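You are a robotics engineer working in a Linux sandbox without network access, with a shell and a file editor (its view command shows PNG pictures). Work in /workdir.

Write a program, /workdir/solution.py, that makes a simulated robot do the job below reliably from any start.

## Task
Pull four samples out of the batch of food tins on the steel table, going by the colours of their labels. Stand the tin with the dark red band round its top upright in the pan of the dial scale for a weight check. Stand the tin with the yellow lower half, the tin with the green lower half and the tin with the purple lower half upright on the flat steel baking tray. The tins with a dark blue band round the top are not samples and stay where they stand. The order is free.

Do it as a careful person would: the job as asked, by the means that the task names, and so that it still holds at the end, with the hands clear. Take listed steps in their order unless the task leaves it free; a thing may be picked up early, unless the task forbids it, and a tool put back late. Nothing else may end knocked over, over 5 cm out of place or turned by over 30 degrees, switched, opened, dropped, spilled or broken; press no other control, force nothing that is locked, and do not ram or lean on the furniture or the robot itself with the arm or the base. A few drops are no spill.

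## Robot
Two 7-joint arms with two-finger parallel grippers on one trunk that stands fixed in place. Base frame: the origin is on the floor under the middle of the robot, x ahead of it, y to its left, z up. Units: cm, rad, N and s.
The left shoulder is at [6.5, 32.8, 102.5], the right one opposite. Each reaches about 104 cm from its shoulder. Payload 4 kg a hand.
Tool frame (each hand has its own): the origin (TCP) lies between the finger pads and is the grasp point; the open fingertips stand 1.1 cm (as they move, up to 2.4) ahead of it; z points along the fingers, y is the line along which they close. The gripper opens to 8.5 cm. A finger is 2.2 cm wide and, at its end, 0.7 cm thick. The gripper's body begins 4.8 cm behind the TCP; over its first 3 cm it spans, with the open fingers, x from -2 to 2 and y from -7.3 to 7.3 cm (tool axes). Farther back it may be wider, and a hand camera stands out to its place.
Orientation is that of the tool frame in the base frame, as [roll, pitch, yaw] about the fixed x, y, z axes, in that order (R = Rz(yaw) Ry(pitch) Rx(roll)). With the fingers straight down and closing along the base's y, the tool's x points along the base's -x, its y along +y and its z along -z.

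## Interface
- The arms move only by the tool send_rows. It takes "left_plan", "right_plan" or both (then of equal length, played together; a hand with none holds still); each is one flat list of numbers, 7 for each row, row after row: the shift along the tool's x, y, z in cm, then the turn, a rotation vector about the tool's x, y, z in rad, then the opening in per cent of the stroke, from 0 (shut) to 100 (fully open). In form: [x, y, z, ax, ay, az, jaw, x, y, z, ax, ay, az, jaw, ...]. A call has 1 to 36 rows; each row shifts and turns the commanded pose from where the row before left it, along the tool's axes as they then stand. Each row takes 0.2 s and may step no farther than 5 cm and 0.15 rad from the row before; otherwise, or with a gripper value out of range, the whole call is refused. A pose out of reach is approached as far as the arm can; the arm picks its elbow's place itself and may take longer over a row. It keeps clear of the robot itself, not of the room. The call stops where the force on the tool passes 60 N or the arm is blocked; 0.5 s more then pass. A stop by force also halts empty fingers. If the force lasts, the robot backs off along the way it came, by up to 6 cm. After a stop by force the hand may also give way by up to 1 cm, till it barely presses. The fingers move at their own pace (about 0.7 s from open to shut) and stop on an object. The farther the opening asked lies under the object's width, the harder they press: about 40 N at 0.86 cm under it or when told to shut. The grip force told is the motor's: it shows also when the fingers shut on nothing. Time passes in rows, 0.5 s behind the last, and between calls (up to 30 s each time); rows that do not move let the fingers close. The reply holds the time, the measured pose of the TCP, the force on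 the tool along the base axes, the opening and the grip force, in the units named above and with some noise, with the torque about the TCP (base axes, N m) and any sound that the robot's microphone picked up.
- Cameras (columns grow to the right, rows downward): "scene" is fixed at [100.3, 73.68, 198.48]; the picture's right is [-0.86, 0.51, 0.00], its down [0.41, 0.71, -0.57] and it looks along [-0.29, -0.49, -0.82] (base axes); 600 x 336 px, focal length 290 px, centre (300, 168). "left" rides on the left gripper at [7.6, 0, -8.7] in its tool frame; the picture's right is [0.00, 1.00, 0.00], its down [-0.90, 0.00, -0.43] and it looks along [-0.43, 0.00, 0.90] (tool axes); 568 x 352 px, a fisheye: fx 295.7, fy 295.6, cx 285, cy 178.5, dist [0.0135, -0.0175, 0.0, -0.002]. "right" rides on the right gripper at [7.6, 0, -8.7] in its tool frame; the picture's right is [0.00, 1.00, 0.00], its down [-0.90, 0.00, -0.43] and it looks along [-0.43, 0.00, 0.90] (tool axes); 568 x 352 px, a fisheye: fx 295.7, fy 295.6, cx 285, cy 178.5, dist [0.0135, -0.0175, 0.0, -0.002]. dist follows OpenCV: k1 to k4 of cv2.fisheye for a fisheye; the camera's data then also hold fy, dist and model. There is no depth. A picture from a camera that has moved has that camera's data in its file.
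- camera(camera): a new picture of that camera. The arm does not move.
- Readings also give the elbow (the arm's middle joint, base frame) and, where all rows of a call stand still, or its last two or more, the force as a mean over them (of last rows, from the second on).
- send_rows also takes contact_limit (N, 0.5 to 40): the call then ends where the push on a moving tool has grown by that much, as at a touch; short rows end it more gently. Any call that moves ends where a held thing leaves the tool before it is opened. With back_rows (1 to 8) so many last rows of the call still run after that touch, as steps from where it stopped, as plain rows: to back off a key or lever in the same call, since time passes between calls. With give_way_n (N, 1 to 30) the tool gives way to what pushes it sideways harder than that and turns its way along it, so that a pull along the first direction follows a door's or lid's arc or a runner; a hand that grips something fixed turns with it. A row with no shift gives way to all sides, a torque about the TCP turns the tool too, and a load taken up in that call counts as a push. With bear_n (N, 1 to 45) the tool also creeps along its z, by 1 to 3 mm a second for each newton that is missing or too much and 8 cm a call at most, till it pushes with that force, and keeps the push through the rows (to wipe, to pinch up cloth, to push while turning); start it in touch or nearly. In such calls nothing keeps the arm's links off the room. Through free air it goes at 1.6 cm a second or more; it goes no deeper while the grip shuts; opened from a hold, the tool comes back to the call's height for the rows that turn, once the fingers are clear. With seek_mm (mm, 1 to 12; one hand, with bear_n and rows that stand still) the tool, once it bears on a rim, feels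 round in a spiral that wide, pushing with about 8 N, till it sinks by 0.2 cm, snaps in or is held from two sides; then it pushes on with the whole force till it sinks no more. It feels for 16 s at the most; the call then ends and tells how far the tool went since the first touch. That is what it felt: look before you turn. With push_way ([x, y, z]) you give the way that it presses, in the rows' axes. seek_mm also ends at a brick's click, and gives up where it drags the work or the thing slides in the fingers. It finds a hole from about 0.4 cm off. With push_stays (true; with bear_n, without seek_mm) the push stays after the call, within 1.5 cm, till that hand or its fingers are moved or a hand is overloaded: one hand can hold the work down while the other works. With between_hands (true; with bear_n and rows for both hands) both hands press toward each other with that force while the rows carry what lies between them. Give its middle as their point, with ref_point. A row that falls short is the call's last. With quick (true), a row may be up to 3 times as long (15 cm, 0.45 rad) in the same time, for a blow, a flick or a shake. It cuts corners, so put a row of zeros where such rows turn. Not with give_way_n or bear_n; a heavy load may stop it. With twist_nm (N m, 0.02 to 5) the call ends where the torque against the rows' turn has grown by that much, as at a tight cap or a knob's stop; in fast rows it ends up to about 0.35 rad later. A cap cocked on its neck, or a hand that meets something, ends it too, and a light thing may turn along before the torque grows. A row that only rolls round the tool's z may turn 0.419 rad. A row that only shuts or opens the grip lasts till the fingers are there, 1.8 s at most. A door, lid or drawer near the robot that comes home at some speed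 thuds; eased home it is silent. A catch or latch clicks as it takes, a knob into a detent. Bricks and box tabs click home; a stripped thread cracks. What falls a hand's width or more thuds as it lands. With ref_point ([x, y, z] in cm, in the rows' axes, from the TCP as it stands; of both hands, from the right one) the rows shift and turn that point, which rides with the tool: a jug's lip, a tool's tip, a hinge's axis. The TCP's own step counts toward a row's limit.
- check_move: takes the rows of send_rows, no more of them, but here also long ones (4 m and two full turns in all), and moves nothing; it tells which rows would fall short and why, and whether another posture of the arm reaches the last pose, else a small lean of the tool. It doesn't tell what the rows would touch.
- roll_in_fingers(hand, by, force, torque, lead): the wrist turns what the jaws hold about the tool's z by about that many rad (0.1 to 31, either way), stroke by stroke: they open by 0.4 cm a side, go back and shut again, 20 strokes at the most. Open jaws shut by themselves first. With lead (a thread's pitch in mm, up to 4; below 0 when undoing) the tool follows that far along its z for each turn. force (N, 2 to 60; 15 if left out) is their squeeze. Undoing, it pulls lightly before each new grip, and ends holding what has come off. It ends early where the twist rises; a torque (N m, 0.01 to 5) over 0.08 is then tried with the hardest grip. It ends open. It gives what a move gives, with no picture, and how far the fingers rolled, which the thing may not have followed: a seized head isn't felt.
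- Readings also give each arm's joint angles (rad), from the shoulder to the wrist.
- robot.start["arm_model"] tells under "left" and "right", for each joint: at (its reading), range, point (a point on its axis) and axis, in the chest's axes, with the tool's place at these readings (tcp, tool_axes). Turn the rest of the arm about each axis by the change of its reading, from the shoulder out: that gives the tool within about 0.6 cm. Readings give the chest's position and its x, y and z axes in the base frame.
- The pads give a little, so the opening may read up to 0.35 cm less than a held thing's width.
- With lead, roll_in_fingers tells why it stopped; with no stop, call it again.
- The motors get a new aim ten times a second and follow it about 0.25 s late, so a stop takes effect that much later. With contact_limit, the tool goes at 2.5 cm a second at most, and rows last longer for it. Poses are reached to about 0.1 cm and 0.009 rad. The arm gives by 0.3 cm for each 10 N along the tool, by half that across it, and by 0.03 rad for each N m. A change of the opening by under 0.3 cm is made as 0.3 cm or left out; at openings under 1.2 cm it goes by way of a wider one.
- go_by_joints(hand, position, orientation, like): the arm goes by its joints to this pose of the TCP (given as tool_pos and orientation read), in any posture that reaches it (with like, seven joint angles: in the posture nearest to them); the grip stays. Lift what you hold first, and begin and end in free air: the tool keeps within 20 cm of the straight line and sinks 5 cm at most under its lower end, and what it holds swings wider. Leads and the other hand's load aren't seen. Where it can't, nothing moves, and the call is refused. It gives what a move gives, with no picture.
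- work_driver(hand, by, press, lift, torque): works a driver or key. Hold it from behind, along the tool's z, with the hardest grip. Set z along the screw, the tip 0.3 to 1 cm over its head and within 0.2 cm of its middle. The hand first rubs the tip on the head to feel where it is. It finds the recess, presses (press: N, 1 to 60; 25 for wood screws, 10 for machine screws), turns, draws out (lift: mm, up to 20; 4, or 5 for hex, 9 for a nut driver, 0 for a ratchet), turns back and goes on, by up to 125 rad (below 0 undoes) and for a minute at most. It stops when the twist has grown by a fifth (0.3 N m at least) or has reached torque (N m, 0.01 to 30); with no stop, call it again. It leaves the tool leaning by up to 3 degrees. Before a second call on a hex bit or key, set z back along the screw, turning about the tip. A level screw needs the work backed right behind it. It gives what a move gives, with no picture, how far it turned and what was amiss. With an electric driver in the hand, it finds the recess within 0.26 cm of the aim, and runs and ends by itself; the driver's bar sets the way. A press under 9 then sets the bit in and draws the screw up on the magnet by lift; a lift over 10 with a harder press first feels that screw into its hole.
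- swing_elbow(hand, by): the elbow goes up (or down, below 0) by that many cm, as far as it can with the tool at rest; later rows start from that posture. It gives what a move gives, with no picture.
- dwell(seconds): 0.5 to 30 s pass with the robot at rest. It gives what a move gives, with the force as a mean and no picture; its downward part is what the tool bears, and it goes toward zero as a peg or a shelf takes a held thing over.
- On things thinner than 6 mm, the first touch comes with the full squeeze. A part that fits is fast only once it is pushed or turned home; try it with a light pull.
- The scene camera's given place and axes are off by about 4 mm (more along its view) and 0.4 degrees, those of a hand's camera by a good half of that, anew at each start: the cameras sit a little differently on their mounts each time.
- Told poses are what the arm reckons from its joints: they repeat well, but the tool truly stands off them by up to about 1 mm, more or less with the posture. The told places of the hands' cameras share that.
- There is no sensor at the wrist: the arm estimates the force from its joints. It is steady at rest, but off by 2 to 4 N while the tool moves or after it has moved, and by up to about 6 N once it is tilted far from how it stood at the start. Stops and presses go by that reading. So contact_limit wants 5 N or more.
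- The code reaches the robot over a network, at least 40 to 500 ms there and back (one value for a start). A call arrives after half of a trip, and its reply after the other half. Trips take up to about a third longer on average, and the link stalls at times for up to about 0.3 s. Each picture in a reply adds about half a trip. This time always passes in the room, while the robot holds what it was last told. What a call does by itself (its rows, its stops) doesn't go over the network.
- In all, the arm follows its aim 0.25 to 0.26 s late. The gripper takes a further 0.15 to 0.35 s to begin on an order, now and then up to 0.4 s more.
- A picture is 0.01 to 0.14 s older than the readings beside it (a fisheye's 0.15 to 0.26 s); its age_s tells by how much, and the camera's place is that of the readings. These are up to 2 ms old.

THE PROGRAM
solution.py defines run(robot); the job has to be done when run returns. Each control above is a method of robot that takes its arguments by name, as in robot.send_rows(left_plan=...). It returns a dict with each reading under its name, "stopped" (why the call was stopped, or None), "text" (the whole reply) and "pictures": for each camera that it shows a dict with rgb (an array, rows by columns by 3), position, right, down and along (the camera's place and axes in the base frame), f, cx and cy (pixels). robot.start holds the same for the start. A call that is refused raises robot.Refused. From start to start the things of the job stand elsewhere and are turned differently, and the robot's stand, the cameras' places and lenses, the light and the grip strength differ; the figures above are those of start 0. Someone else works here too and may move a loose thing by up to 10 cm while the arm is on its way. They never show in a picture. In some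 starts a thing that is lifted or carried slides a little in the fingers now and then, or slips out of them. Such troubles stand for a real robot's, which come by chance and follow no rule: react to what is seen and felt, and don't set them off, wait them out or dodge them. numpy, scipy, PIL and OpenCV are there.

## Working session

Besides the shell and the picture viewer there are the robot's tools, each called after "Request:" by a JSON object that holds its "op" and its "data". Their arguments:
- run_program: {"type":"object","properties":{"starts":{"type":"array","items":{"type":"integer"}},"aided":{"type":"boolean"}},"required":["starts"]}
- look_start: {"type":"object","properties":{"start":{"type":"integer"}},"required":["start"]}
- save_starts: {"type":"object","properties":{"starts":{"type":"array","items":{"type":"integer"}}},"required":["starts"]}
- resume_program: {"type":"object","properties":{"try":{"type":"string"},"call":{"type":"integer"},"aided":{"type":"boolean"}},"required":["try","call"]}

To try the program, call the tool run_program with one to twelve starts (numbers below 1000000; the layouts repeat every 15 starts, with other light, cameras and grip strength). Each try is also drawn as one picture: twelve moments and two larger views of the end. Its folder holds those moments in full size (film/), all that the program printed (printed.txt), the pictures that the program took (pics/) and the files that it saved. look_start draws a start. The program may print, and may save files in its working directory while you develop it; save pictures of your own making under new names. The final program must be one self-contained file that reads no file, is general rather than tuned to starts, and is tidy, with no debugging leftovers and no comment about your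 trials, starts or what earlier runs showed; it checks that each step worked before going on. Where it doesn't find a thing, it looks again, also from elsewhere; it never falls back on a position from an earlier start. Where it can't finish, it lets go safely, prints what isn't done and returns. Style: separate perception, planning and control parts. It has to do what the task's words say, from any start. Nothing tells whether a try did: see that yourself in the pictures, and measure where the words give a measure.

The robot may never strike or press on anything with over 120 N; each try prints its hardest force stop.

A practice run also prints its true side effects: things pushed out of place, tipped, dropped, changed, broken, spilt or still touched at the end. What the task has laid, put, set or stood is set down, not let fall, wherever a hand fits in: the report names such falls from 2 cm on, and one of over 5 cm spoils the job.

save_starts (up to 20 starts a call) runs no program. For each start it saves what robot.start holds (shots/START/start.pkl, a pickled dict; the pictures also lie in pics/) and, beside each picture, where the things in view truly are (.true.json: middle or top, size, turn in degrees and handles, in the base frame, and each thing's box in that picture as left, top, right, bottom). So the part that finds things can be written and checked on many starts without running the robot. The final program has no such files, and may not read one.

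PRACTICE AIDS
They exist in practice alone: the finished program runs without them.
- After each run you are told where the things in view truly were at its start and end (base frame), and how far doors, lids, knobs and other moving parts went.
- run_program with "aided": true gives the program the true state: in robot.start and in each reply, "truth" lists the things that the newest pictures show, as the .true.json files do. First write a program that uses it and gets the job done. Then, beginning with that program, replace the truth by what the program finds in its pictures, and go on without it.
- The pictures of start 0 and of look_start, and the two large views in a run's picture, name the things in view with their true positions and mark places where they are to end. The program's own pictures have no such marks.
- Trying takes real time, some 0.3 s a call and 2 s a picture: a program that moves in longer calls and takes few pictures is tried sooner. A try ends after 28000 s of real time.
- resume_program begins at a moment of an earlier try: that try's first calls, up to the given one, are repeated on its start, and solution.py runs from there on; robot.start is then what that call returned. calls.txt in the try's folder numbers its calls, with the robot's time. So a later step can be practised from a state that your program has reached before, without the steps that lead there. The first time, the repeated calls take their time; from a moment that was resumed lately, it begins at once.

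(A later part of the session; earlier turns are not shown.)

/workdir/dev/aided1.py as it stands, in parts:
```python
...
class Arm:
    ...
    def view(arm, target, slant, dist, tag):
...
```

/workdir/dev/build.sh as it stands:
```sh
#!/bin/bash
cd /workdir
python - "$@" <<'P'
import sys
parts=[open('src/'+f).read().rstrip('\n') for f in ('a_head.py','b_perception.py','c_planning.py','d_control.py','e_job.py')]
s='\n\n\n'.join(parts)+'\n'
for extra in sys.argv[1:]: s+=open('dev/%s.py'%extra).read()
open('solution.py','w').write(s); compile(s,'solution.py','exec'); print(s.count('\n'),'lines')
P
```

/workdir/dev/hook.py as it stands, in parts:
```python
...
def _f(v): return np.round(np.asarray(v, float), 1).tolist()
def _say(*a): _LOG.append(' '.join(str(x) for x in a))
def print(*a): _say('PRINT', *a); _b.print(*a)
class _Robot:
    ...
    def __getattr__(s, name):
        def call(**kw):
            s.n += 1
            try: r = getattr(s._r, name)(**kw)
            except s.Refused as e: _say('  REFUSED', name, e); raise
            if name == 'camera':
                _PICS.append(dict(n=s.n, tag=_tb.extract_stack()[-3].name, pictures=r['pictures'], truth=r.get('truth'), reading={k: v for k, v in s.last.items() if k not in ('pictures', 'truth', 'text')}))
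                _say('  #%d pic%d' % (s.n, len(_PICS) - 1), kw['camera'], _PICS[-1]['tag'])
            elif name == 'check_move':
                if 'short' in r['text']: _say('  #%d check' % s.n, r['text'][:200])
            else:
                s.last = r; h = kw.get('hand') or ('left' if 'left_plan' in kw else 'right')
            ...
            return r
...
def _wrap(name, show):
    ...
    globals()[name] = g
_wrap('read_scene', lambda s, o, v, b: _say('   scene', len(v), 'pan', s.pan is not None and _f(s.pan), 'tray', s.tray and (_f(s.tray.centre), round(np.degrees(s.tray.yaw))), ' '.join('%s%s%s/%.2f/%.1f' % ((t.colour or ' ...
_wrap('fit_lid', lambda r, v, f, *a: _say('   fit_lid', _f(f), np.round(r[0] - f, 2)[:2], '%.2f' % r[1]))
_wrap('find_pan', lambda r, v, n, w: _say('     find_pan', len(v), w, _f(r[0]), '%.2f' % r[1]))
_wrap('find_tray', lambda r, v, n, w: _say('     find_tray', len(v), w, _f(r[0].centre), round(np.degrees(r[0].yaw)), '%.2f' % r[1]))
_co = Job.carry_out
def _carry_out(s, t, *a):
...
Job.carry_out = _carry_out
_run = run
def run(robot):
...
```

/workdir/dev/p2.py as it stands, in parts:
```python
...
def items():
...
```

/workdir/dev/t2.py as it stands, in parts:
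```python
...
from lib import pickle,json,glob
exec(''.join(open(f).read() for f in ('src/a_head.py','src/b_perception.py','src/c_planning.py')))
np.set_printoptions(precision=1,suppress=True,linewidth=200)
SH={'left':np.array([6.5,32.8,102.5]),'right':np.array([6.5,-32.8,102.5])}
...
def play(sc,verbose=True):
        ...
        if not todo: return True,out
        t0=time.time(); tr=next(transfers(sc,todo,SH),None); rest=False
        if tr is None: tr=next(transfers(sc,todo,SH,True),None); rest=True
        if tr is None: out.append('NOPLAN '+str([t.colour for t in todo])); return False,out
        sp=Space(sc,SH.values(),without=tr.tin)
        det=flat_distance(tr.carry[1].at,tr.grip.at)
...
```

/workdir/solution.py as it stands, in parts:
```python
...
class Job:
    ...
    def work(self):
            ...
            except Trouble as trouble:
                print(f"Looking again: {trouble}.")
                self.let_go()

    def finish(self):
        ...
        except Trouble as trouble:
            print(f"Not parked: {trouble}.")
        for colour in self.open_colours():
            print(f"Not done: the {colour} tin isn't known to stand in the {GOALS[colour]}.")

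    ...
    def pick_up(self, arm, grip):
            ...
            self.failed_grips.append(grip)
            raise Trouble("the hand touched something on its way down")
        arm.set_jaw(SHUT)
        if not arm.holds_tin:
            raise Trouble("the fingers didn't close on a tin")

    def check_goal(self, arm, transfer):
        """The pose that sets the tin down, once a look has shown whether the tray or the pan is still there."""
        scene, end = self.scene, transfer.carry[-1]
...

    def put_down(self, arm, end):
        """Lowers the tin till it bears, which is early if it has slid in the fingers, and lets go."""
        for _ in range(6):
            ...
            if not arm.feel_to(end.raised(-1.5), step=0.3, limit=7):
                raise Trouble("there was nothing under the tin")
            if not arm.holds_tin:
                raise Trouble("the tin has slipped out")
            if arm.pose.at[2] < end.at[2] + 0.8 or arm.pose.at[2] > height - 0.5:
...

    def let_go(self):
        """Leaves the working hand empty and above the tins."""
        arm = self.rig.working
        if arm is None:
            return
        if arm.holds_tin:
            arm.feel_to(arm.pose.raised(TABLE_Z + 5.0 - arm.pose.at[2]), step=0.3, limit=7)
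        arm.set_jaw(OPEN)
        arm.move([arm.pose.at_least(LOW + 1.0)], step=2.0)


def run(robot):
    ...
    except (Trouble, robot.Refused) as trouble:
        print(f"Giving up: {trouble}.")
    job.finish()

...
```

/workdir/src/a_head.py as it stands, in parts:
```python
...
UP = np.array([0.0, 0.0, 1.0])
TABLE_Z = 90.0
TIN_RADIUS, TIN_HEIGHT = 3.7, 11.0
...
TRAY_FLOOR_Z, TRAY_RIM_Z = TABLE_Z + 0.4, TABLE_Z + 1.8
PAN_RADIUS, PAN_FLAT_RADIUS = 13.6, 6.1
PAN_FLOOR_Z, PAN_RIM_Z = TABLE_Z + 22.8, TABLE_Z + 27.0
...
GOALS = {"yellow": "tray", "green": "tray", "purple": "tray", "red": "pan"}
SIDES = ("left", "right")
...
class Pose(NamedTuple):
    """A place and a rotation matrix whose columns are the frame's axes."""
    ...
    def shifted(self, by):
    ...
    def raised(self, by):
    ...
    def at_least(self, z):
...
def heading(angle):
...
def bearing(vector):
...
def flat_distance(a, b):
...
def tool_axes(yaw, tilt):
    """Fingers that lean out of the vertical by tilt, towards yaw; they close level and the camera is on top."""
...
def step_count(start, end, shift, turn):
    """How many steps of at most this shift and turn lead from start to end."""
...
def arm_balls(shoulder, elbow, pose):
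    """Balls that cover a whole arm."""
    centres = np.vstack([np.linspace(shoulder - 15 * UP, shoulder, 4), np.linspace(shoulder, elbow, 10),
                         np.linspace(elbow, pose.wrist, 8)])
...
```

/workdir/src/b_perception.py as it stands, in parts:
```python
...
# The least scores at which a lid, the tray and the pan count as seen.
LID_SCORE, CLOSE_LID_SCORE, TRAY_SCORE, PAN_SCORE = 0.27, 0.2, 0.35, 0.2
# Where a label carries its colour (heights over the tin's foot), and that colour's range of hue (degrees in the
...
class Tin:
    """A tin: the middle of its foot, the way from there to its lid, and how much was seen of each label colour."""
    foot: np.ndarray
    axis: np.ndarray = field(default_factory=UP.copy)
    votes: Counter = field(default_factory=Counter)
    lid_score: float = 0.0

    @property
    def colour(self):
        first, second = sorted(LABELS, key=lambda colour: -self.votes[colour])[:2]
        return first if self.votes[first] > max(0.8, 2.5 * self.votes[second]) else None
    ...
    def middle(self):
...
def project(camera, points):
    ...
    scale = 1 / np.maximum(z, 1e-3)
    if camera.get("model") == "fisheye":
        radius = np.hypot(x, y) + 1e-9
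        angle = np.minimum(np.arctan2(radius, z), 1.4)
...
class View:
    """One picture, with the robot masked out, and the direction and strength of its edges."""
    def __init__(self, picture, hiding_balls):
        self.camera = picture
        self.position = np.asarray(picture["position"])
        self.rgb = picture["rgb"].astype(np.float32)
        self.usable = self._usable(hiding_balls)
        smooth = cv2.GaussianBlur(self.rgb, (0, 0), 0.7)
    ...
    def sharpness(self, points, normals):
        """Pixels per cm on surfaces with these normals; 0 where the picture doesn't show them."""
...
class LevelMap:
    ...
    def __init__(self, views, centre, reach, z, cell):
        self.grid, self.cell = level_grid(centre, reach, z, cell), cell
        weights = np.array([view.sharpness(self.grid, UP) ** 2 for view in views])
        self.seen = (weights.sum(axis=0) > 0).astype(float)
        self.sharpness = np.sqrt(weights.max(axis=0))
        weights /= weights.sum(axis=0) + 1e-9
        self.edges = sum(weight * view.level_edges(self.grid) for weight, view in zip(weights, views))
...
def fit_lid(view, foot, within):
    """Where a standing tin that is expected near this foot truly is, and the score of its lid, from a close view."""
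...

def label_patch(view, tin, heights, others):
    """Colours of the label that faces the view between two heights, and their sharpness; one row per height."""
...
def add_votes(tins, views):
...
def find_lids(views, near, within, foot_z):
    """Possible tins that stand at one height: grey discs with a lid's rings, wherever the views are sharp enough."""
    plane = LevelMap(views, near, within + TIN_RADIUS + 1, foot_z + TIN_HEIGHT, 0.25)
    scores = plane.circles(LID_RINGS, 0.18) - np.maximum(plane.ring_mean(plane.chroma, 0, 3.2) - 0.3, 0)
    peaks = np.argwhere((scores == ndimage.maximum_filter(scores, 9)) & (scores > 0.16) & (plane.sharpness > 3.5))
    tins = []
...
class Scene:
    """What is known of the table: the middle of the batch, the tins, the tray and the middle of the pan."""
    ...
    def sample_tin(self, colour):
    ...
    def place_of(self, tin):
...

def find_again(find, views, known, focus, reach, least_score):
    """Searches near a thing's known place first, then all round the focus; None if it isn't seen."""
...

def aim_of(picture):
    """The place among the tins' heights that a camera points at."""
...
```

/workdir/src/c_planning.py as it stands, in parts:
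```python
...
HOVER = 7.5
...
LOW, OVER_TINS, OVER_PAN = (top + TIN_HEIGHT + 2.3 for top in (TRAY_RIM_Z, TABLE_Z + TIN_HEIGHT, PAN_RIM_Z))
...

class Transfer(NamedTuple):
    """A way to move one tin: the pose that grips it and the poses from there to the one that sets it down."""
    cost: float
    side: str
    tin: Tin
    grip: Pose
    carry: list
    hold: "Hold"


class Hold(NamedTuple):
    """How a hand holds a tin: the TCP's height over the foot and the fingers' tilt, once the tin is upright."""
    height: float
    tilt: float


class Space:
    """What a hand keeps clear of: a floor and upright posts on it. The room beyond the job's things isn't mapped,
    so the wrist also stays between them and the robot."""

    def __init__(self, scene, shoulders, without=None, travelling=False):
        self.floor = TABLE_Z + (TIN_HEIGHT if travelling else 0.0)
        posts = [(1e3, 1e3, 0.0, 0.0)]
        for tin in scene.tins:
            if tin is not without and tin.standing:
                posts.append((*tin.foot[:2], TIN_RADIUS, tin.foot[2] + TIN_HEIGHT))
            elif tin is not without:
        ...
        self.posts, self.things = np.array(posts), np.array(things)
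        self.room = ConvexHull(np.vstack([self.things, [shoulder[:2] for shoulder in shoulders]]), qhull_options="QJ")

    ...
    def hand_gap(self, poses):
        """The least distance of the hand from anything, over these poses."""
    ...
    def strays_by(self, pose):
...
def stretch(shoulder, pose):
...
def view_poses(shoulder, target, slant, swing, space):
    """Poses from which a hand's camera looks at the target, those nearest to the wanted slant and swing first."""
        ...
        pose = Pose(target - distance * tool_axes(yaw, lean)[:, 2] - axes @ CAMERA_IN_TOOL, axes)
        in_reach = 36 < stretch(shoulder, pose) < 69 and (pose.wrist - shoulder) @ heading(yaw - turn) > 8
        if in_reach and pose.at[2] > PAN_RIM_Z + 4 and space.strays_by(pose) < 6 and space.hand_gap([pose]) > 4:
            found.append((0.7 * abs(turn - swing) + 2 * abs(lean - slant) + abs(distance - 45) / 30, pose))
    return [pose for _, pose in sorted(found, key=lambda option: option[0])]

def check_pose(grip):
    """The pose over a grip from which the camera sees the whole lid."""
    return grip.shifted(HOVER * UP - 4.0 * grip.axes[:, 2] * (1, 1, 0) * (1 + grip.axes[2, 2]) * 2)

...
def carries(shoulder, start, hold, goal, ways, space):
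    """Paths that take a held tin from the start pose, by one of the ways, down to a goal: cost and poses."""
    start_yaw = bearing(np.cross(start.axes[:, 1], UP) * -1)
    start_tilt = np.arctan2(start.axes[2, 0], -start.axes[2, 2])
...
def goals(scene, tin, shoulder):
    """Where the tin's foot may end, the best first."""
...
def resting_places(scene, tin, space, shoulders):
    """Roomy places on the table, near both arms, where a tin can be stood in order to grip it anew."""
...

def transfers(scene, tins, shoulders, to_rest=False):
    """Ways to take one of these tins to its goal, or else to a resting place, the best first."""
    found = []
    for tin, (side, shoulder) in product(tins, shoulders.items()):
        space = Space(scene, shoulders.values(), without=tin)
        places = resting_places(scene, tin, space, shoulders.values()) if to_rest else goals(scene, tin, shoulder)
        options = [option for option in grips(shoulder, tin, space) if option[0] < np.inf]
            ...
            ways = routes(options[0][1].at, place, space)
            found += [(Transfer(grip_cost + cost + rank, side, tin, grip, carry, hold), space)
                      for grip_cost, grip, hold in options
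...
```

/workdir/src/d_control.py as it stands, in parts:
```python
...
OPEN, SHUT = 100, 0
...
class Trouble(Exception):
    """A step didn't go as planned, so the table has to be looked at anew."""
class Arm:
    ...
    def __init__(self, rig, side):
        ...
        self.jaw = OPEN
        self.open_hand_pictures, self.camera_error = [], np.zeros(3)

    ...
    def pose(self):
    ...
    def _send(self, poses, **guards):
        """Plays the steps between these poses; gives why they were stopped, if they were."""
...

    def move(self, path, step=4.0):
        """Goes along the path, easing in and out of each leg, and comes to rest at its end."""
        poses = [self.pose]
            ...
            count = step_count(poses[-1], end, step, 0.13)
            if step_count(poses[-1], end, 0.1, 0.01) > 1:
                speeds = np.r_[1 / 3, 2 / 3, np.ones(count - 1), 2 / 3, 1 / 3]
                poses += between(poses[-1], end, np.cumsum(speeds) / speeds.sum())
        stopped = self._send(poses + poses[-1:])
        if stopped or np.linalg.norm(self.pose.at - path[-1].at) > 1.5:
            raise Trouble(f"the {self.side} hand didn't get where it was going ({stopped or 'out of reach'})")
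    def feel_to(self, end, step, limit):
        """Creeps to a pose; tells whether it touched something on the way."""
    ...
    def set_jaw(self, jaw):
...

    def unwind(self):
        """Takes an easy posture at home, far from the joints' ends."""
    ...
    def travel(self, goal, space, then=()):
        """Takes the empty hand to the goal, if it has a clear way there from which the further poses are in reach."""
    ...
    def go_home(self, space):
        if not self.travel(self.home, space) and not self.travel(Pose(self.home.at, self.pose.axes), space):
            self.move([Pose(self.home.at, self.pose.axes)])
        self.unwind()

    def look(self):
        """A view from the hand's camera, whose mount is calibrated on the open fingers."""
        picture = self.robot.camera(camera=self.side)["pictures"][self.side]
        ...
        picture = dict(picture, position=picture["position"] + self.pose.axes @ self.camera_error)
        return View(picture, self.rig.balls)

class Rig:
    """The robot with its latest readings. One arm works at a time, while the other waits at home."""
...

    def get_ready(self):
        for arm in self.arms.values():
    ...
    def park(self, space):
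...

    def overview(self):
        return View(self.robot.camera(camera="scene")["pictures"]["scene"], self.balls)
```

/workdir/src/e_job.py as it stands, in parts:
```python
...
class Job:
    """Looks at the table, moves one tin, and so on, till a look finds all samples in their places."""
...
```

View /workdir/dev/a.png

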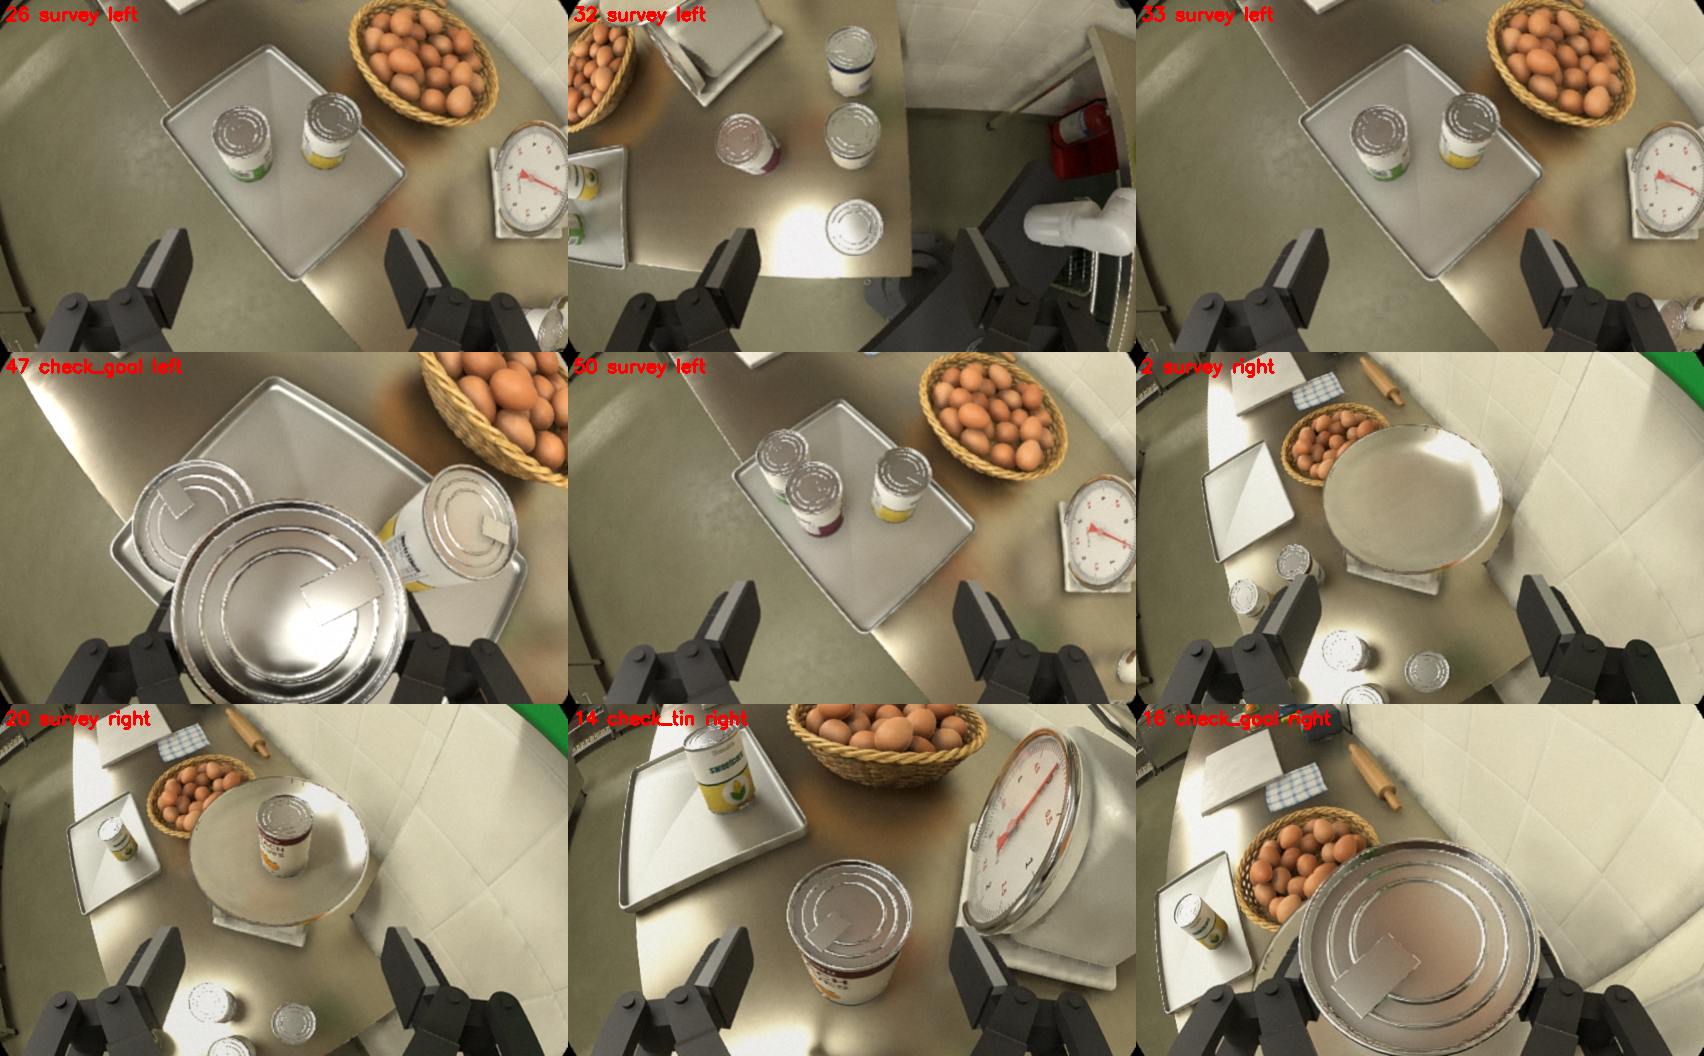

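```bash
cd /workdir; cat > dev/depth.py <<'E'


def run(robot):
    job = Job(robot); rig = job.rig
    for arm in rig.arms.values():
        try: arm.move([Pose(arm.home.at, arm.pose.axes)])
        except Trouble: pass
        arm.unwind()
    T = {t['name']: t for t in robot.camera(camera='scene')['truth']}
    arm = rig.arms['left']; c = np.array(T['sweetcorn tin']['centre']); lid = np.append(c[:2], 101.)
    for tilt in (20, 30, 40, 50, 60):
        top = Pose(lid, tool_axes(bearing(lid - arm.shoulder), np.radians(tilt)))
        arm.move([top.raised(5)])
        hit = arm.feel_to(top.raised(-7), .25, 6)
        print(tilt, hit, 'depth', 101 - arm.pose.at[2], rig.reading['left_wrist_force'])
        arm.move([top.raised(5)])
        print([t for t in robot.camera(camera='left')['truth'] if t['name'] == 'sweetcorn tin'][0]['centre'])
E
dev/build.sh depth
```

```text
1082 lines
```

Request:
{"op": "run_program", "data": {"starts": [0], "aided": true}}

```text
start 0: the program ran to its end; ended at 86 s after 26 calls; force stops 0; side effects: none; picture: runs/008_start0/film.png
truly, at the start (base frame, cm): peach halves tin middle [71.2, 10.7, 95.5], turned -114.0 degrees; scale pan top [83.7, -11.3, 112.8], turned 135.0 degrees; sweetcorn tin middle [60.8, 18.8, 95.5], turned -40.0 degrees; baking tray top [87.6, 42.5, 90.4], turned 47.0 degrees; garden peas tin middle [43.9, 8.6, 95.5], turned 60.0 degrees; black cherries tin middle [57.9, -5.0, 95.5], turned -4.0 degrees; coconut milk tin middle [58.7, -20.5, 95.5], turned 135.0 degrees; coconut milk tin middle [49.5, -11.3, 95.5], turned 135.0 degrees; coconut milk tin middle [40.3, -2.1, 95.5], turned 135.0 degrees
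truly, at the end (base frame, cm): peach halves tin middle [71.2, 10.7, 95.5], turned -114.0 degrees; scale pan top [83.7, -11.3, 112.8], turned 135.0 degrees; sweetcorn tin middle [60.8, 18.8, 95.5], turned -40.0 degrees; baking tray top [87.6, 42.5, 90.4], turned 47.0 degrees; garden peas tin middle [43.9, 8.6, 95.5], turned 60.0 degrees; black cherries tin middle [57.9, -5.0, 95.5], turned -4.0 degrees; dial scale needle middle [83.7, 0.1, 100.7], turned to -0.0 degrees (shut -60.0, open 380.0); coconut milk tin middle [40.3, -2.1, 95.5], turned 135.0 degrees; coconut milk tin middle [49.5, -11.3, 95.5], turned 135.0 degrees; egg middle [95.8, 13.7, 99.5], turned 94.0 degrees; dial scale middle [83.7, -8.3, 99.8], turned -180.0 degrees; egg middle [96.5, 16.9, 96.6], turned 149.0 degrees; dial scale cradle middle [83.7, -11.3, 112.0], slid to -0.0 (shut -0.2, open 1.6); scale pan middle [83.7, -11.3, 114.7], turned 135.0 degrees; egg middle [98.3, 22.3, 96.6], turned 131.0 degrees; baking tray middle [87.6, 42.5, 90.9], turned 47.0 degrees
truly, parts that move: first aid box door turns from 0 (shut) to 110 (open) degrees: 0 at the start, 0 to 0 on the way, 0 at the end; fire blanket slides from 0 (shut) to 200 (open) mm: 0 at the start, 0 to 0 on the way, 0 at the end; dial scale needle turns from -60 (shut) to 380 (open) degrees: -0 at the start, -0 to -0 on the way, -0 at the end; dial scale cradle slides from -2 (shut) to 16 (open) mm: -0 at the start, -0 to -0 on the way, -0 at the end
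20 True depth 4.1299999999999955 [1.1, 2.3, 1.4]
[60.8, 18.8, 95.5]
30 True depth 3.6200000000000045 [-0.1, 0.4, 0.3]
[60.8, 18.8, 95.5]
40 True depth 3.180000000000007 [-0.2, 1.2, 0.4]
[60.8, 18.8, 95.5]
50 True depth 3.180000000000007 [0.4, 1.5, -1.6]
[60.8, 18.8, 95.5]
60 True depth 3.3900000000000006 [1.6, 1.9, 0.1]
[60.8, 18.8, 95.5]
```

```bash
cd /workdir; python - <<'E'
s=open('src/a_head.py').read()
s=s.replace("np.linspace(shoulder - 15 * UP, shoulder, 4)","np.linspace(shoulder - 32 * UP, shoulder, 7)")
open('src/a_head.py','w').write(s)

s=open('src/b_perception.py').read()
s=s.replace('''        self.position = np.asarray(picture["position"])
        self.rgb''','''        self.position = np.asarray(picture["position"])
        self.close = picture.get("model") == "fisheye"
        self.rgb''').replace('''        if camera.get("model") == "fisheye":
            rows, columns''','''        if self.close:
            rows, columns''')
s=s.replace('''        weights = np.array([view.sharpness(self.grid, UP) ** 2 for view in views])
        self.seen = (weights.sum(axis=0) > 0).astype(float)
        self.sharpness = np.sqrt(weights.max(axis=0))
''','''        weights = np.array([view.sharpness(self.grid, UP) for view in views])
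        weights = weights ** 2 * (weights > np.array([3.0 * view.close for view in views])[:, None, None])
        self.seen = (weights.sum(axis=0) > 0).astype(float)
''').replace(" & (plane.sharpness > 3.5))",")").replace("with a lid's rings, wherever the views are sharp enough.","with a lid's rings.")
s=s.replace('''def label_patch(''','''def held_foot_z(view, pose, grip_height):
    """How high the foot of the tin in the fingers is, from the size of its lid; None if the lid isn't made out."""
    feet = [pose.at - (grip_height + slide) * UP for slide in np.arange(-0.6, 7.5 - (grip_height - 5.0), 0.3)]
    foot, score = max((fit_lid(view, foot, 0.8) for foot in feet), key=lambda found: found[1])
    return foot[2] if score > CLOSE_LID_SCORE else None


def label_patch(''')
i=s.index('def find_again'); j=s.index('def aim_of')
s=s[:i]+'''def locate(find, least_score, views, known, near, within):
    """The tray or the pan: as close views show it, else as it was known if it is still seen there, else wherever it is
    seen within a distance of a place, else as it was known."""
    if known is not None:
        place = known.centre if isinstance(known, Tray) else known
        close_views = [view for view in views if view.close]
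        found, score = find(close_views, place, 12.0) if close_views else (None, 0.0)
        if score > least_score:
            return found
        if find(views, place, 2.5)[1] > least_score:
            return known
    found, score = find(views, near, within)
    return found if score > least_score else known


def find_tins(views, scene):
    """Possible tins on the table and the tray, round the batch and the tray, and in the pan."""
    other_end = scene.tray.centre if scene.tray else scene.focus
    tins = find_lids(views, (scene.focus + other_end) / 2, 45.0 + flat_distance(scene.focus, other_end) / 2, TABLE_Z)
    if scene.pan is None:
        return tins
    return ([tin for tin in tins if flat_distance(tin.foot, scene.pan) > PAN_RADIUS]
            + find_lids(views, scene.pan, PAN_FLAT_RADIUS, PAN_FLOOR_Z))


def identify(tins, views, earlier_tins):
    """The true tins among possible ones, with their colours. One that stands where a tin stood before is taken for
    the same. An earlier tin that isn't found again is kept, as an obstacle, till it turns up."""
    earlier_tins = [old for old in earlier_tins if old.colour or old.last_colour]
    for tin, old in product(tins, earlier_tins):
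        if old.colour and old.standing and np.linalg.norm(tin.foot - old.foot) < 2.0:
            tin.votes[old.colour] = 1.0
    add_votes(tins, views)
    read = [tin for tin in tins if tin.colour]
    found = read + [tin for tin in tins if not tin.colour and tin.lid_score > LID_SCORE
                    and min((np.linalg.norm(tin.foot - other.foot) for other in read), default=0.0) < 18.0]
    for old in earlier_tins:
        colour = old.colour or old.last_colour
        turned_up = colour in GOALS and any(tin.colour == colour for tin in read)
        if not turned_up and all(np.linalg.norm(tin.middle - old.middle) > 6.5 for tin in found):
            found.append(Tin(old.foot, old.axis, last_colour=colour))
    return found


def read_scene(views, before):
    """The scene that these views show, given what was known before."""
    scene = Scene(before.focus)
    scene.tray = locate(find_tray, TRAY_SCORE, views, before.tray, before.focus, 70.0)
    scene.pan = locate(find_pan, PAN_SCORE, views, before.pan, before.focus, 55.0)
    close_views = [view for view in views if view.close]
    scene.tins = identify(find_tins(close_views, scene) if close_views else [], close_views, before.tins)
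    batch = [tin.middle[:2] for tin in scene.tins if (tin.colour or tin.last_colour) and scene.place_of(tin) == "table"]
    if batch:
        scene.focus = (np.min(batch, axis=0) + np.max(batch, axis=0)) / 2
    return scene


'''+s[j:]
s=s.replace('''    """A tin: the middle of its foot, the way from there to its lid, and how much was seen of each label colour."""''','''    """A tin: the middle of its foot, the way from there to its lid, and how much was seen of each label colour.
    One that has gone out of sight has only a last_colour."""''').replace('''    lid_score: float = 0.0
''','''    lid_score: float = 0.0
    last_colour: str = None
''')
s=s.replace("0.27, 0.2, 0.35, 0.2","0.27, 0.3, 0.35, 0.2")
open('src/b_perception.py','w').write(s)

s=open('src/c_planning.py').read()
s=s.replace('''        in_reach = 36 < stretch(shoulder, pose) < 69 and (pose.wrist - shoulder) @ heading(yaw - turn) > 8
        if in_reach and pose.at[2] > PAN_RIM_Z + 4 and space.strays_by(pose) < 6 and space.hand_gap([pose]) > 4:
            found.append((0.7 * abs(turn - swing) + 2 * abs(lean - slant) + abs(distance - 45) / 30, pose))
''','''        ahead = (pose.wrist - shoulder) @ heading(yaw - turn)
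        if (36 < stretch(shoulder, pose) < 69 and ahead > 8 and pose.at[2] > PAN_RIM_Z + 4
                and space.strays_by(pose) < 6 and space.hand_gap([pose]) > 4):
            cost = 0.7 * abs(turn - swing) + 2 * abs(lean - slant) + abs(distance - 45) / 30 + max(0, 16 - ahead) / 30
            found.append((cost, pose))
''')
s=s.replace('''    return grip.shifted(HOVER * UP - 4.0 * grip.axes[:, 2] * (1, 1, 0) * (1 + grip.axes[2, 2]) * 2)''','''    lean = grip.axes[:, 2] * (1, 1, 0)
    return grip.shifted(HOVER * UP - 5.0 * lean * (lean @ lean))''')
s=s.replace('''class Transfer(NamedTuple):
    """A way to move one tin: the pose that grips it and the poses from there to the one that sets it down."""
    cost: float
    side: str
    tin: Tin
    grip: Pose
    carry: list
    hold: "Hold"


class Hold(NamedTuple):
    """How a hand holds a tin: the TCP's height over the foot and the fingers' tilt, once the tin is upright."""
    height: float
    tilt: float
''','''class Hold(NamedTuple):
    """How a hand holds a tin: the TCP's height over the foot and the fingers' tilt, once the tin is upright."""
    height: float
    tilt: float


class Transfer(NamedTuple):
    """A way to move one tin: the pose that grips it and the poses from there to the one that sets it down."""
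    cost: float
    side: str
    tin: Tin
    hold: Hold
    grip: Pose
    carry: list
    to_goal: bool
''')
s=s.replace("def transfers(scene, tins, shoulders, to_rest=False):","def transfers(scene, tins, shoulders, to_goal):")
s=s.replace('''    """Ways to take one of these tins to its goal, or else to a resting place, the best first."""''','''    """Ways to take one of these tins to its goal, or else to a resting place, the best first. The tin for the pan
    needs the most room for the hand, so it is rather taken late."""''')
s=s.replace('''resting_places(scene, tin, space, shoulders.values()) if to_rest else goals(scene, tin, shoulder)''','''goals(scene, tin, shoulder) if to_goal else resting_places(scene, tin, space, shoulders.values())''')
s=s.replace('''            found += [(Transfer(grip_cost + cost + rank, side, tin, grip, carry, hold), space)''','''            lateness = rank + 1.5 * (GOALS[tin.colour] == "pan")
            found += [(Transfer(grip_cost + cost + lateness, side, tin, hold, grip, carry, to_goal), space)''')
s=s.replace("    start_yaw = bearing(np.cross(start.axes[:, 1], UP) * -1)","    start_yaw = bearing(np.cross(UP, start.axes[:, 1]))")
open('src/c_planning.py','w').write(s)

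s=open('src/d_control.py').read()
s=s.replace('''    def move(self, path, step=4.0):
        """Goes along the path, easing in and out of each leg, and comes to rest at its end."""''','''    def move(self, path, step=4.0, slack=1.5):
        """Goes along the path, easing in and out of each leg, and comes to rest within the slack of its end."""''')
s=s.replace('''        stopped = self._send(poses + poses[-1:])
        if stopped or np.linalg.norm(self.pose.at - path[-1].at) > 1.5:''','''        stopped = len(poses) > 1 and self._send(poses + poses[-1:])
        if stopped or np.linalg.norm(self.pose.at - path[-1].at) > slack:''').replace("step_count(poses[-1], end, 0.1, 0.01) > 1","step_count(poses[-1], end, 0.3, 0.03) > 1")
s=s.replace('''        if not self.travel(self.home, space) and not self.travel(Pose(self.home.at, self.pose.axes), space):
            self.move([Pose(self.home.at, self.pose.axes)])
        self.unwind()

    def look(self):
        """A view from the hand's camera, whose mount is calibrated on the open fingers."""''','''        if not self.travel(self.home, space):
            self.withdraw()
        self.unwind()

    def look(self, hiding_balls):
        """A view from the hand's camera, whose mount is calibrated on the open fingers."""''').replace("        return View(picture, self.rig.balls)","        return View(picture, hiding_balls)")
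s=s.replace('''    def unwind(self):''','''    def withdraw(self):
        """Draws the hand up and back to about home, as it is turned."""
        self.move([Pose(self.home.at, self.pose.axes)], slack=10.0)

    def unwind(self):''').replace("            arm.move([Pose(arm.home.at, arm.pose.axes)])\n","            arm.withdraw()\n")
i=s.index("    @property\n    def balls(self):\n        \"\"\"Balls that cover both"); j=s.index("    def get_ready")
s=s[:i]+s[j:]
s=s[:s.index("    def overview")]+'''    def look(self, camera, at_load=False):
        """A new view, with the arms masked out, and also a tin that they hold unless that is what is looked at."""
        balls = [arm.balls for arm in self.arms.values()]
        balls += [np.append(arm.pose.at - drop * UP, TIN_RADIUS + 0.9) for arm in self.arms.values()
                  if arm.holds_tin and not at_load for drop in (-1.0, 2.0, 5.0, 8.0)]
        if camera in self.arms:
            return self.arms[camera].look(np.vstack(balls))
        return View(self.robot.camera(camera=camera)["pictures"][camera], np.vstack(balls))
'''
open('src/d_control.py','w').write(s)
E
cat > src/e_job.py <<'E'
# ======================================================================================================================
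# The job
# ======================================================================================================================

MOST_ROUNDS = 16
STEEP, OBLIQUE = 0.2, 0.65


class Survey:
    """One look over the table, from as many places as it takes to account for everything."""

    def __init__(self, rig, before):
        self.rig, self.before = rig, before
        self.views = [rig.look("scene")]
        self.scene = read_scene(self.views, before)

    def take(self, thorough):
        near, far = self.sides_by_distance(self.scene.focus)
        if thorough:
            self.look_at(self.batch, OBLIQUE, far)
            self.look_at_pan()
            self.look_at(self.batch, OBLIQUE, near)
        self.look_at(self.batch, STEEP, self.rig.working.side if self.rig.working else near)
        if self.scene.tray:
            self.look_at(np.append(self.scene.tray.centre, TRAY_RIM_Z + 3.0), 0.45)
        if not thorough and (not self.scene.sample_tin("red") or self.pan_has_moved):
            self.look_at_pan()
        self.search(near, far)
        return self.scene

    def search(self, *sides):
        """Looks from elsewhere at tins that aren't made out, and all about while a thing is missing."""
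        for index, (swing, side) in enumerate(product((0.0, -0.7, 0.7, -0.35, 0.35), sides)):
            scene = self.scene
            missing = scene.tray is None or scene.pan is None or not all(map(scene.sample_tin, GOALS))
            unclear = [tin for tin in scene.tins if not tin.colour and tin.last_colour != "blue"]
            if unclear and index < (4 if missing else 2):
                self.look_at(unclear[index % len(unclear)].middle, OBLIQUE, side, swing)
            elif missing:
                self.look_at(self.batch + 20.0 * heading(2.4 * index), OBLIQUE, side, swing)

    @property
    def batch(self):
        return np.append(self.scene.focus, TABLE_Z + TIN_HEIGHT / 2)

    @property
    def pan_has_moved(self):
        return self.scene.pan is not None and (self.before.pan is None
                                               or flat_distance(self.scene.pan, self.before.pan) > 1.5)

    def sides_by_distance(self, place):
        return sorted(SIDES, key=lambda side: flat_distance(self.rig.shoulders[side], place))

    def look_at_pan(self):
        if self.scene.pan is not None:
            self.look_at(np.append(self.scene.pan, PAN_RIM_Z), OBLIQUE)

    def look_at(self, target, slant, side=None, swing=0.0):
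        side = side or self.sides_by_distance(target)[0]
        space = Space(self.scene, self.rig.shoulders, travelling=True)
        for pose in view_poses(self.rig.shoulders[side], target, slant, swing, space)[:5]:
            if self.rig.take(side, space).travel(pose, space):
                self.views.append(self.rig.look(side))
                known = Scene(self.scene.focus, self.before.tins, self.scene.tray, self.scene.pan)
                self.scene = read_scene(self.views, known)
                return


class Handling:
    """One tin's way from where it stands to where it is set down, each step checked before the next."""

    def __init__(self, rig, scene, transfer):
        self.rig, self.scene, self.transfer = rig, scene, transfer
        self.arm, self.tin = rig.arms[transfer.side], transfer.tin
        self.trail = []

    def space(self):
        return Space(self.scene, self.rig.shoulders, without=self.tin)

    def pick_up(self):
        grip = self.corrected_grip()
        self.arm.move([grip.raised(HOVER - 1.5)])
        if self.arm.feel_to(grip, step=0.5, limit=8):
            raise Trouble("the hand touched something on its way down")
        self.arm.set_jaw(SHUT)
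        if not self.arm.holds_tin:
            raise Trouble("the fingers didn't close on a tin")
        self.trail = [grip]

    def corrected_grip(self):
        """The grip, put right by a close look at the tin."""
        foot, score = fit_lid(self.rig.look(self.arm.side), self.tin.foot, 3.0)
        grip = self.transfer.grip.shifted(foot - self.tin.foot)
        if score < CLOSE_LID_SCORE or flat_distance(foot, self.tin.foot) > 2.5 or self.space().hand_gap([grip]) < 0.2:
            raise Trouble(f"the {self.tin.colour} tin isn't where it was")
        self.tin.foot = foot
        return grip

    def deliver(self):
        """Carries the tin over and sets it down. If that can't be done, it goes back to where it came from."""
        carry, hold = self.transfer.carry, self.transfer.hold
        try:
            self.follow([self.trail[0].at_least(carry[0].at[2])])
            if self.tin.standing and self.slide() > 1.5:
                raise Trouble("the tin has slid in the fingers")
            self.follow(carry[1:-1])
            end = self.corrected_end() if self.transfer.to_goal else carry[-1]
            self.put_down(end)
            self.tin.foot, self.tin.axis = end.at - hold.height * UP, UP
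        except Trouble:
            if self.arm.holds_tin:
                self.arm.move(self.trail[:0:-1] or [self.arm.pose], step=2.5)
                self.put_down(self.trail[0])
            else:
                self.tin.foot, self.tin.axis = np.append(self.arm.pose.at[:2], TABLE_Z), UP
            raise

    def follow(self, path):
        for pose in path:
            self.arm.move([pose], step=2.5)
            self.trail.append(pose)

    def slide(self):
        """How far the tin is seen to have slid down in the fingers; 0 if that isn't seen."""
        pose, height = self.arm.pose, self.transfer.hold.height
        foot_z = held_foot_z(self.rig.look(self.arm.side, at_load=True), pose, height)
        return 0.0 if foot_z is None else pose.at[2] - height - foot_z

    def corrected_end(self):
        """The pose that sets the tin down, once a look has shown whether the tray or the pan is still there."""
        scene, end, goal = self.scene, self.transfer.carry[-1], GOALS[self.tin.colour]
        views = [self.rig.look("scene"), self.rig.look(self.arm.side)]
        if goal == "pan":
            scene.pan = locate(find_pan, PAN_SCORE, views, scene.pan, scene.pan, 12.0)
            moved = flat_distance(scene.pan, end.at) > 2.0
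        else:
            centre = scene.tray.centre
            scene.tray = locate(find_tray, TRAY_SCORE, views, scene.tray, centre, 12.0)
            moved = flat_distance(scene.tray.centre, centre) > 2.5
        if moved:
            raise Trouble(f"the {goal} isn't where it was")
        return end

    def put_down(self, end):
        """Lowers the tin till it bears, which is early if it has slid in the fingers, and lets go."""
        for _ in range(5):
            touched = self.arm.feel_to(end.raised(-1.5), step=0.3, limit=7)
            if not self.arm.holds_tin:
                raise Trouble("the tin has slipped out")
            if not touched:
                raise Trouble("there was nothing under the tin")
            early = self.arm.pose.at[2] - end.at[2]
            if early < 0.7 or early - self.slide() < 0.7:
                self.arm.set_jaw(OPEN)
                self.arm.move([end.raised(HOVER)], step=2.0)
                return
        raise Trouble("something is in the way under the tin")


class Job:
    """Looks over the table, moves one tin, and so on, till a look finds all samples in their places."""

    def __init__(self, robot):
        self.rig = Rig(robot)
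        self.scene = Scene(aim_of(robot.start["pictures"]["scene"]))
        self.set_down = set()
        self.failed_grips = []

    def travel_space(self):
        return Space(self.scene, self.rig.shoulders, travelling=True)

    def open_colours(self):
        """The samples that aren't seen to stand in their places, or that got there by falling."""
        tins = {colour: self.scene.sample_tin(colour) for colour in GOALS}
        return [colour for colour, tin in tins.items() if not (
            tin and tin.standing and colour in self.set_down and self.scene.place_of(tin) == GOALS[colour])]

    def work(self):
        self.rig.get_ready()
        for round_number in range(MOST_ROUNDS + 1):
            try:
                self.scene = Survey(self.rig, self.scene).take(thorough=not self.scene.tins)
                transfer = round_number < MOST_ROUNDS and self.approach_next()
                if not transfer:
                    return
                self.move_tin(transfer)
            except Trouble as trouble:
                print(f"Looking again: {trouble}.")
                self.rig.let_go()

    def approach_next(self):
        """Takes a hand over the sample that is easiest to move, and gives the transfer; None if there is none."""
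        scene = self.scene
        tins = [tin for tin in map(scene.sample_tin, self.open_colours()) if tin]
        if not tins or scene.tray is None or scene.pan is None:
            return None
        space = self.travel_space()
        for to_goal in (True, True, False):
            untried = (transfer for transfer in transfers(scene, tins, self.rig.shoulders, to_goal)
                       if all(step_count(transfer.grip, grip, 1.5, 0.2) > 1 for grip in self.failed_grips))
            for transfer in islice(untried, 20):
                path = [transfer.grip.raised(HOVER), transfer.grip, *transfer.carry]
                if self.rig.take(transfer.side, space).travel(check_pose(transfer.grip), space, then=path):
                    return transfer
            self.rig.park(space)
        return None

    def move_tin(self, transfer):
        handling, colour = Handling(self.rig, self.scene, transfer), transfer.tin.colour
        try:
            handling.pick_up()
        except Trouble:
            self.failed_grips.append(transfer.grip)
            raise
        self.set_down.discard(colour)
        handling.deliver()
        self.set_down.add(colour)

    def finish(self):
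        try:
            self.rig.let_go()
            self.rig.park(self.travel_space())
        except Trouble as trouble:
            print(f"Not parked: {trouble}.")
        for colour in self.open_colours():
            print(f"Not done: the {colour} tin isn't known to stand in the {GOALS[colour]}.")


def run(robot):
    job = Job(robot)
    try:
        job.work()
    except (Trouble, robot.Refused) as trouble:
        print(f"Giving up: {trouble}.")
    job.finish()
E
python - <<'E'
s=open('/workdir/src/d_control.py').read()
s=s.replace('''    def look(self, camera, at_load''','''    def let_go(self):
        """Leaves the working hand empty and above the tins; what it holds is first lowered till it bears."""
        arm = self.working
        if arm and arm.holds_tin:
            arm.feel_to(arm.pose.raised(TABLE_Z + 4.0 - arm.pose.at[2]), step=0.3, limit=7)
        if arm:
            arm.set_jaw(OPEN)
            arm.move([arm.pose.raised(2.0).at_least(LOW + 1.0)], step=2.0, slack=3.0)

    def look(self, camera, at_load''')
open('/workdir/src/d_control.py','w').write(s)
s=open('/workdir/src/c_planning.py').read()
s=s.replace("[shoulder[:2] for shoulder in shoulders]]), qhull","[at[:2] for at in shoulders.values()]]), qhull").replace("Space(scene, shoulders.values(), without=tin)","Space(scene, shoulders, without=tin)")
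open('/workdir/src/c_planning.py','w').write(s)
s=open('/workdir/dev/hook.py').read()
s=s.replace("lambda s, o, v, b:","lambda s, v, b:").replace("(t.colour or '???')[:3]","(t.colour or '?'+(t.last_colour or '??'))[:3]").replace("_f(t.foot), t.lid","_f(t.foot if t.foot[2]>91 else t.foot[:2]), t.lid")
s=s.replace("_tb.extract_stack()[-3].name","[f.name for f in _tb.extract_stack()[:-1] if f.name != 'look'][-1]")
s=s.replace("_wrap('fit_lid', lambda r, v, f, *a: _say(","_wrap('held_foot_z', lambda r, v, p, h: _say('   slide', r and round(p.at[2] - h - r, 2)))\n_wrap('fit_lid', lambda r, v, f, w: w > 1 and _say(")
i=s.index('_co = Job'); j=s.index('_run = run')
s=s[:i]+'''_co = Job.move_tin
def _move_tin(s, t):
    _say('TRANSFER', t.tin.colour, t.side, t.to_goal, 'cost %.1f tilt %.0f' % (t.cost, np.degrees(t.hold.tilt)), _f(t.grip.at), [_f(p.at) for p in t.carry[1::3]]); return _co(s, t)
Job.move_tin = _move_tin
'''+s[j:]
open('/workdir/dev/hook.py','w').write(s)
s=open('/workdir/dev/t2.py').read()
s=s.replace("transfers(sc,todo,SH)","transfers(sc,todo,SH,1)").replace("transfers(sc,todo,SH,True)","transfers(sc,todo,SH,0)").replace("SH.values()","SH")
open('/workdir/dev/t2.py','w').write(s)
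E
python -c "
exec(open('/workdir/src/a_head.py').read()); a=tool_axes(.7,.5); print(bearing(np.cross(UP,a[:,1])), np.arctan2(a[2,0],-a[2,2]))"; dev/build.sh hook
```

```text
0.6999999999999998 0.5
1197 lines
```

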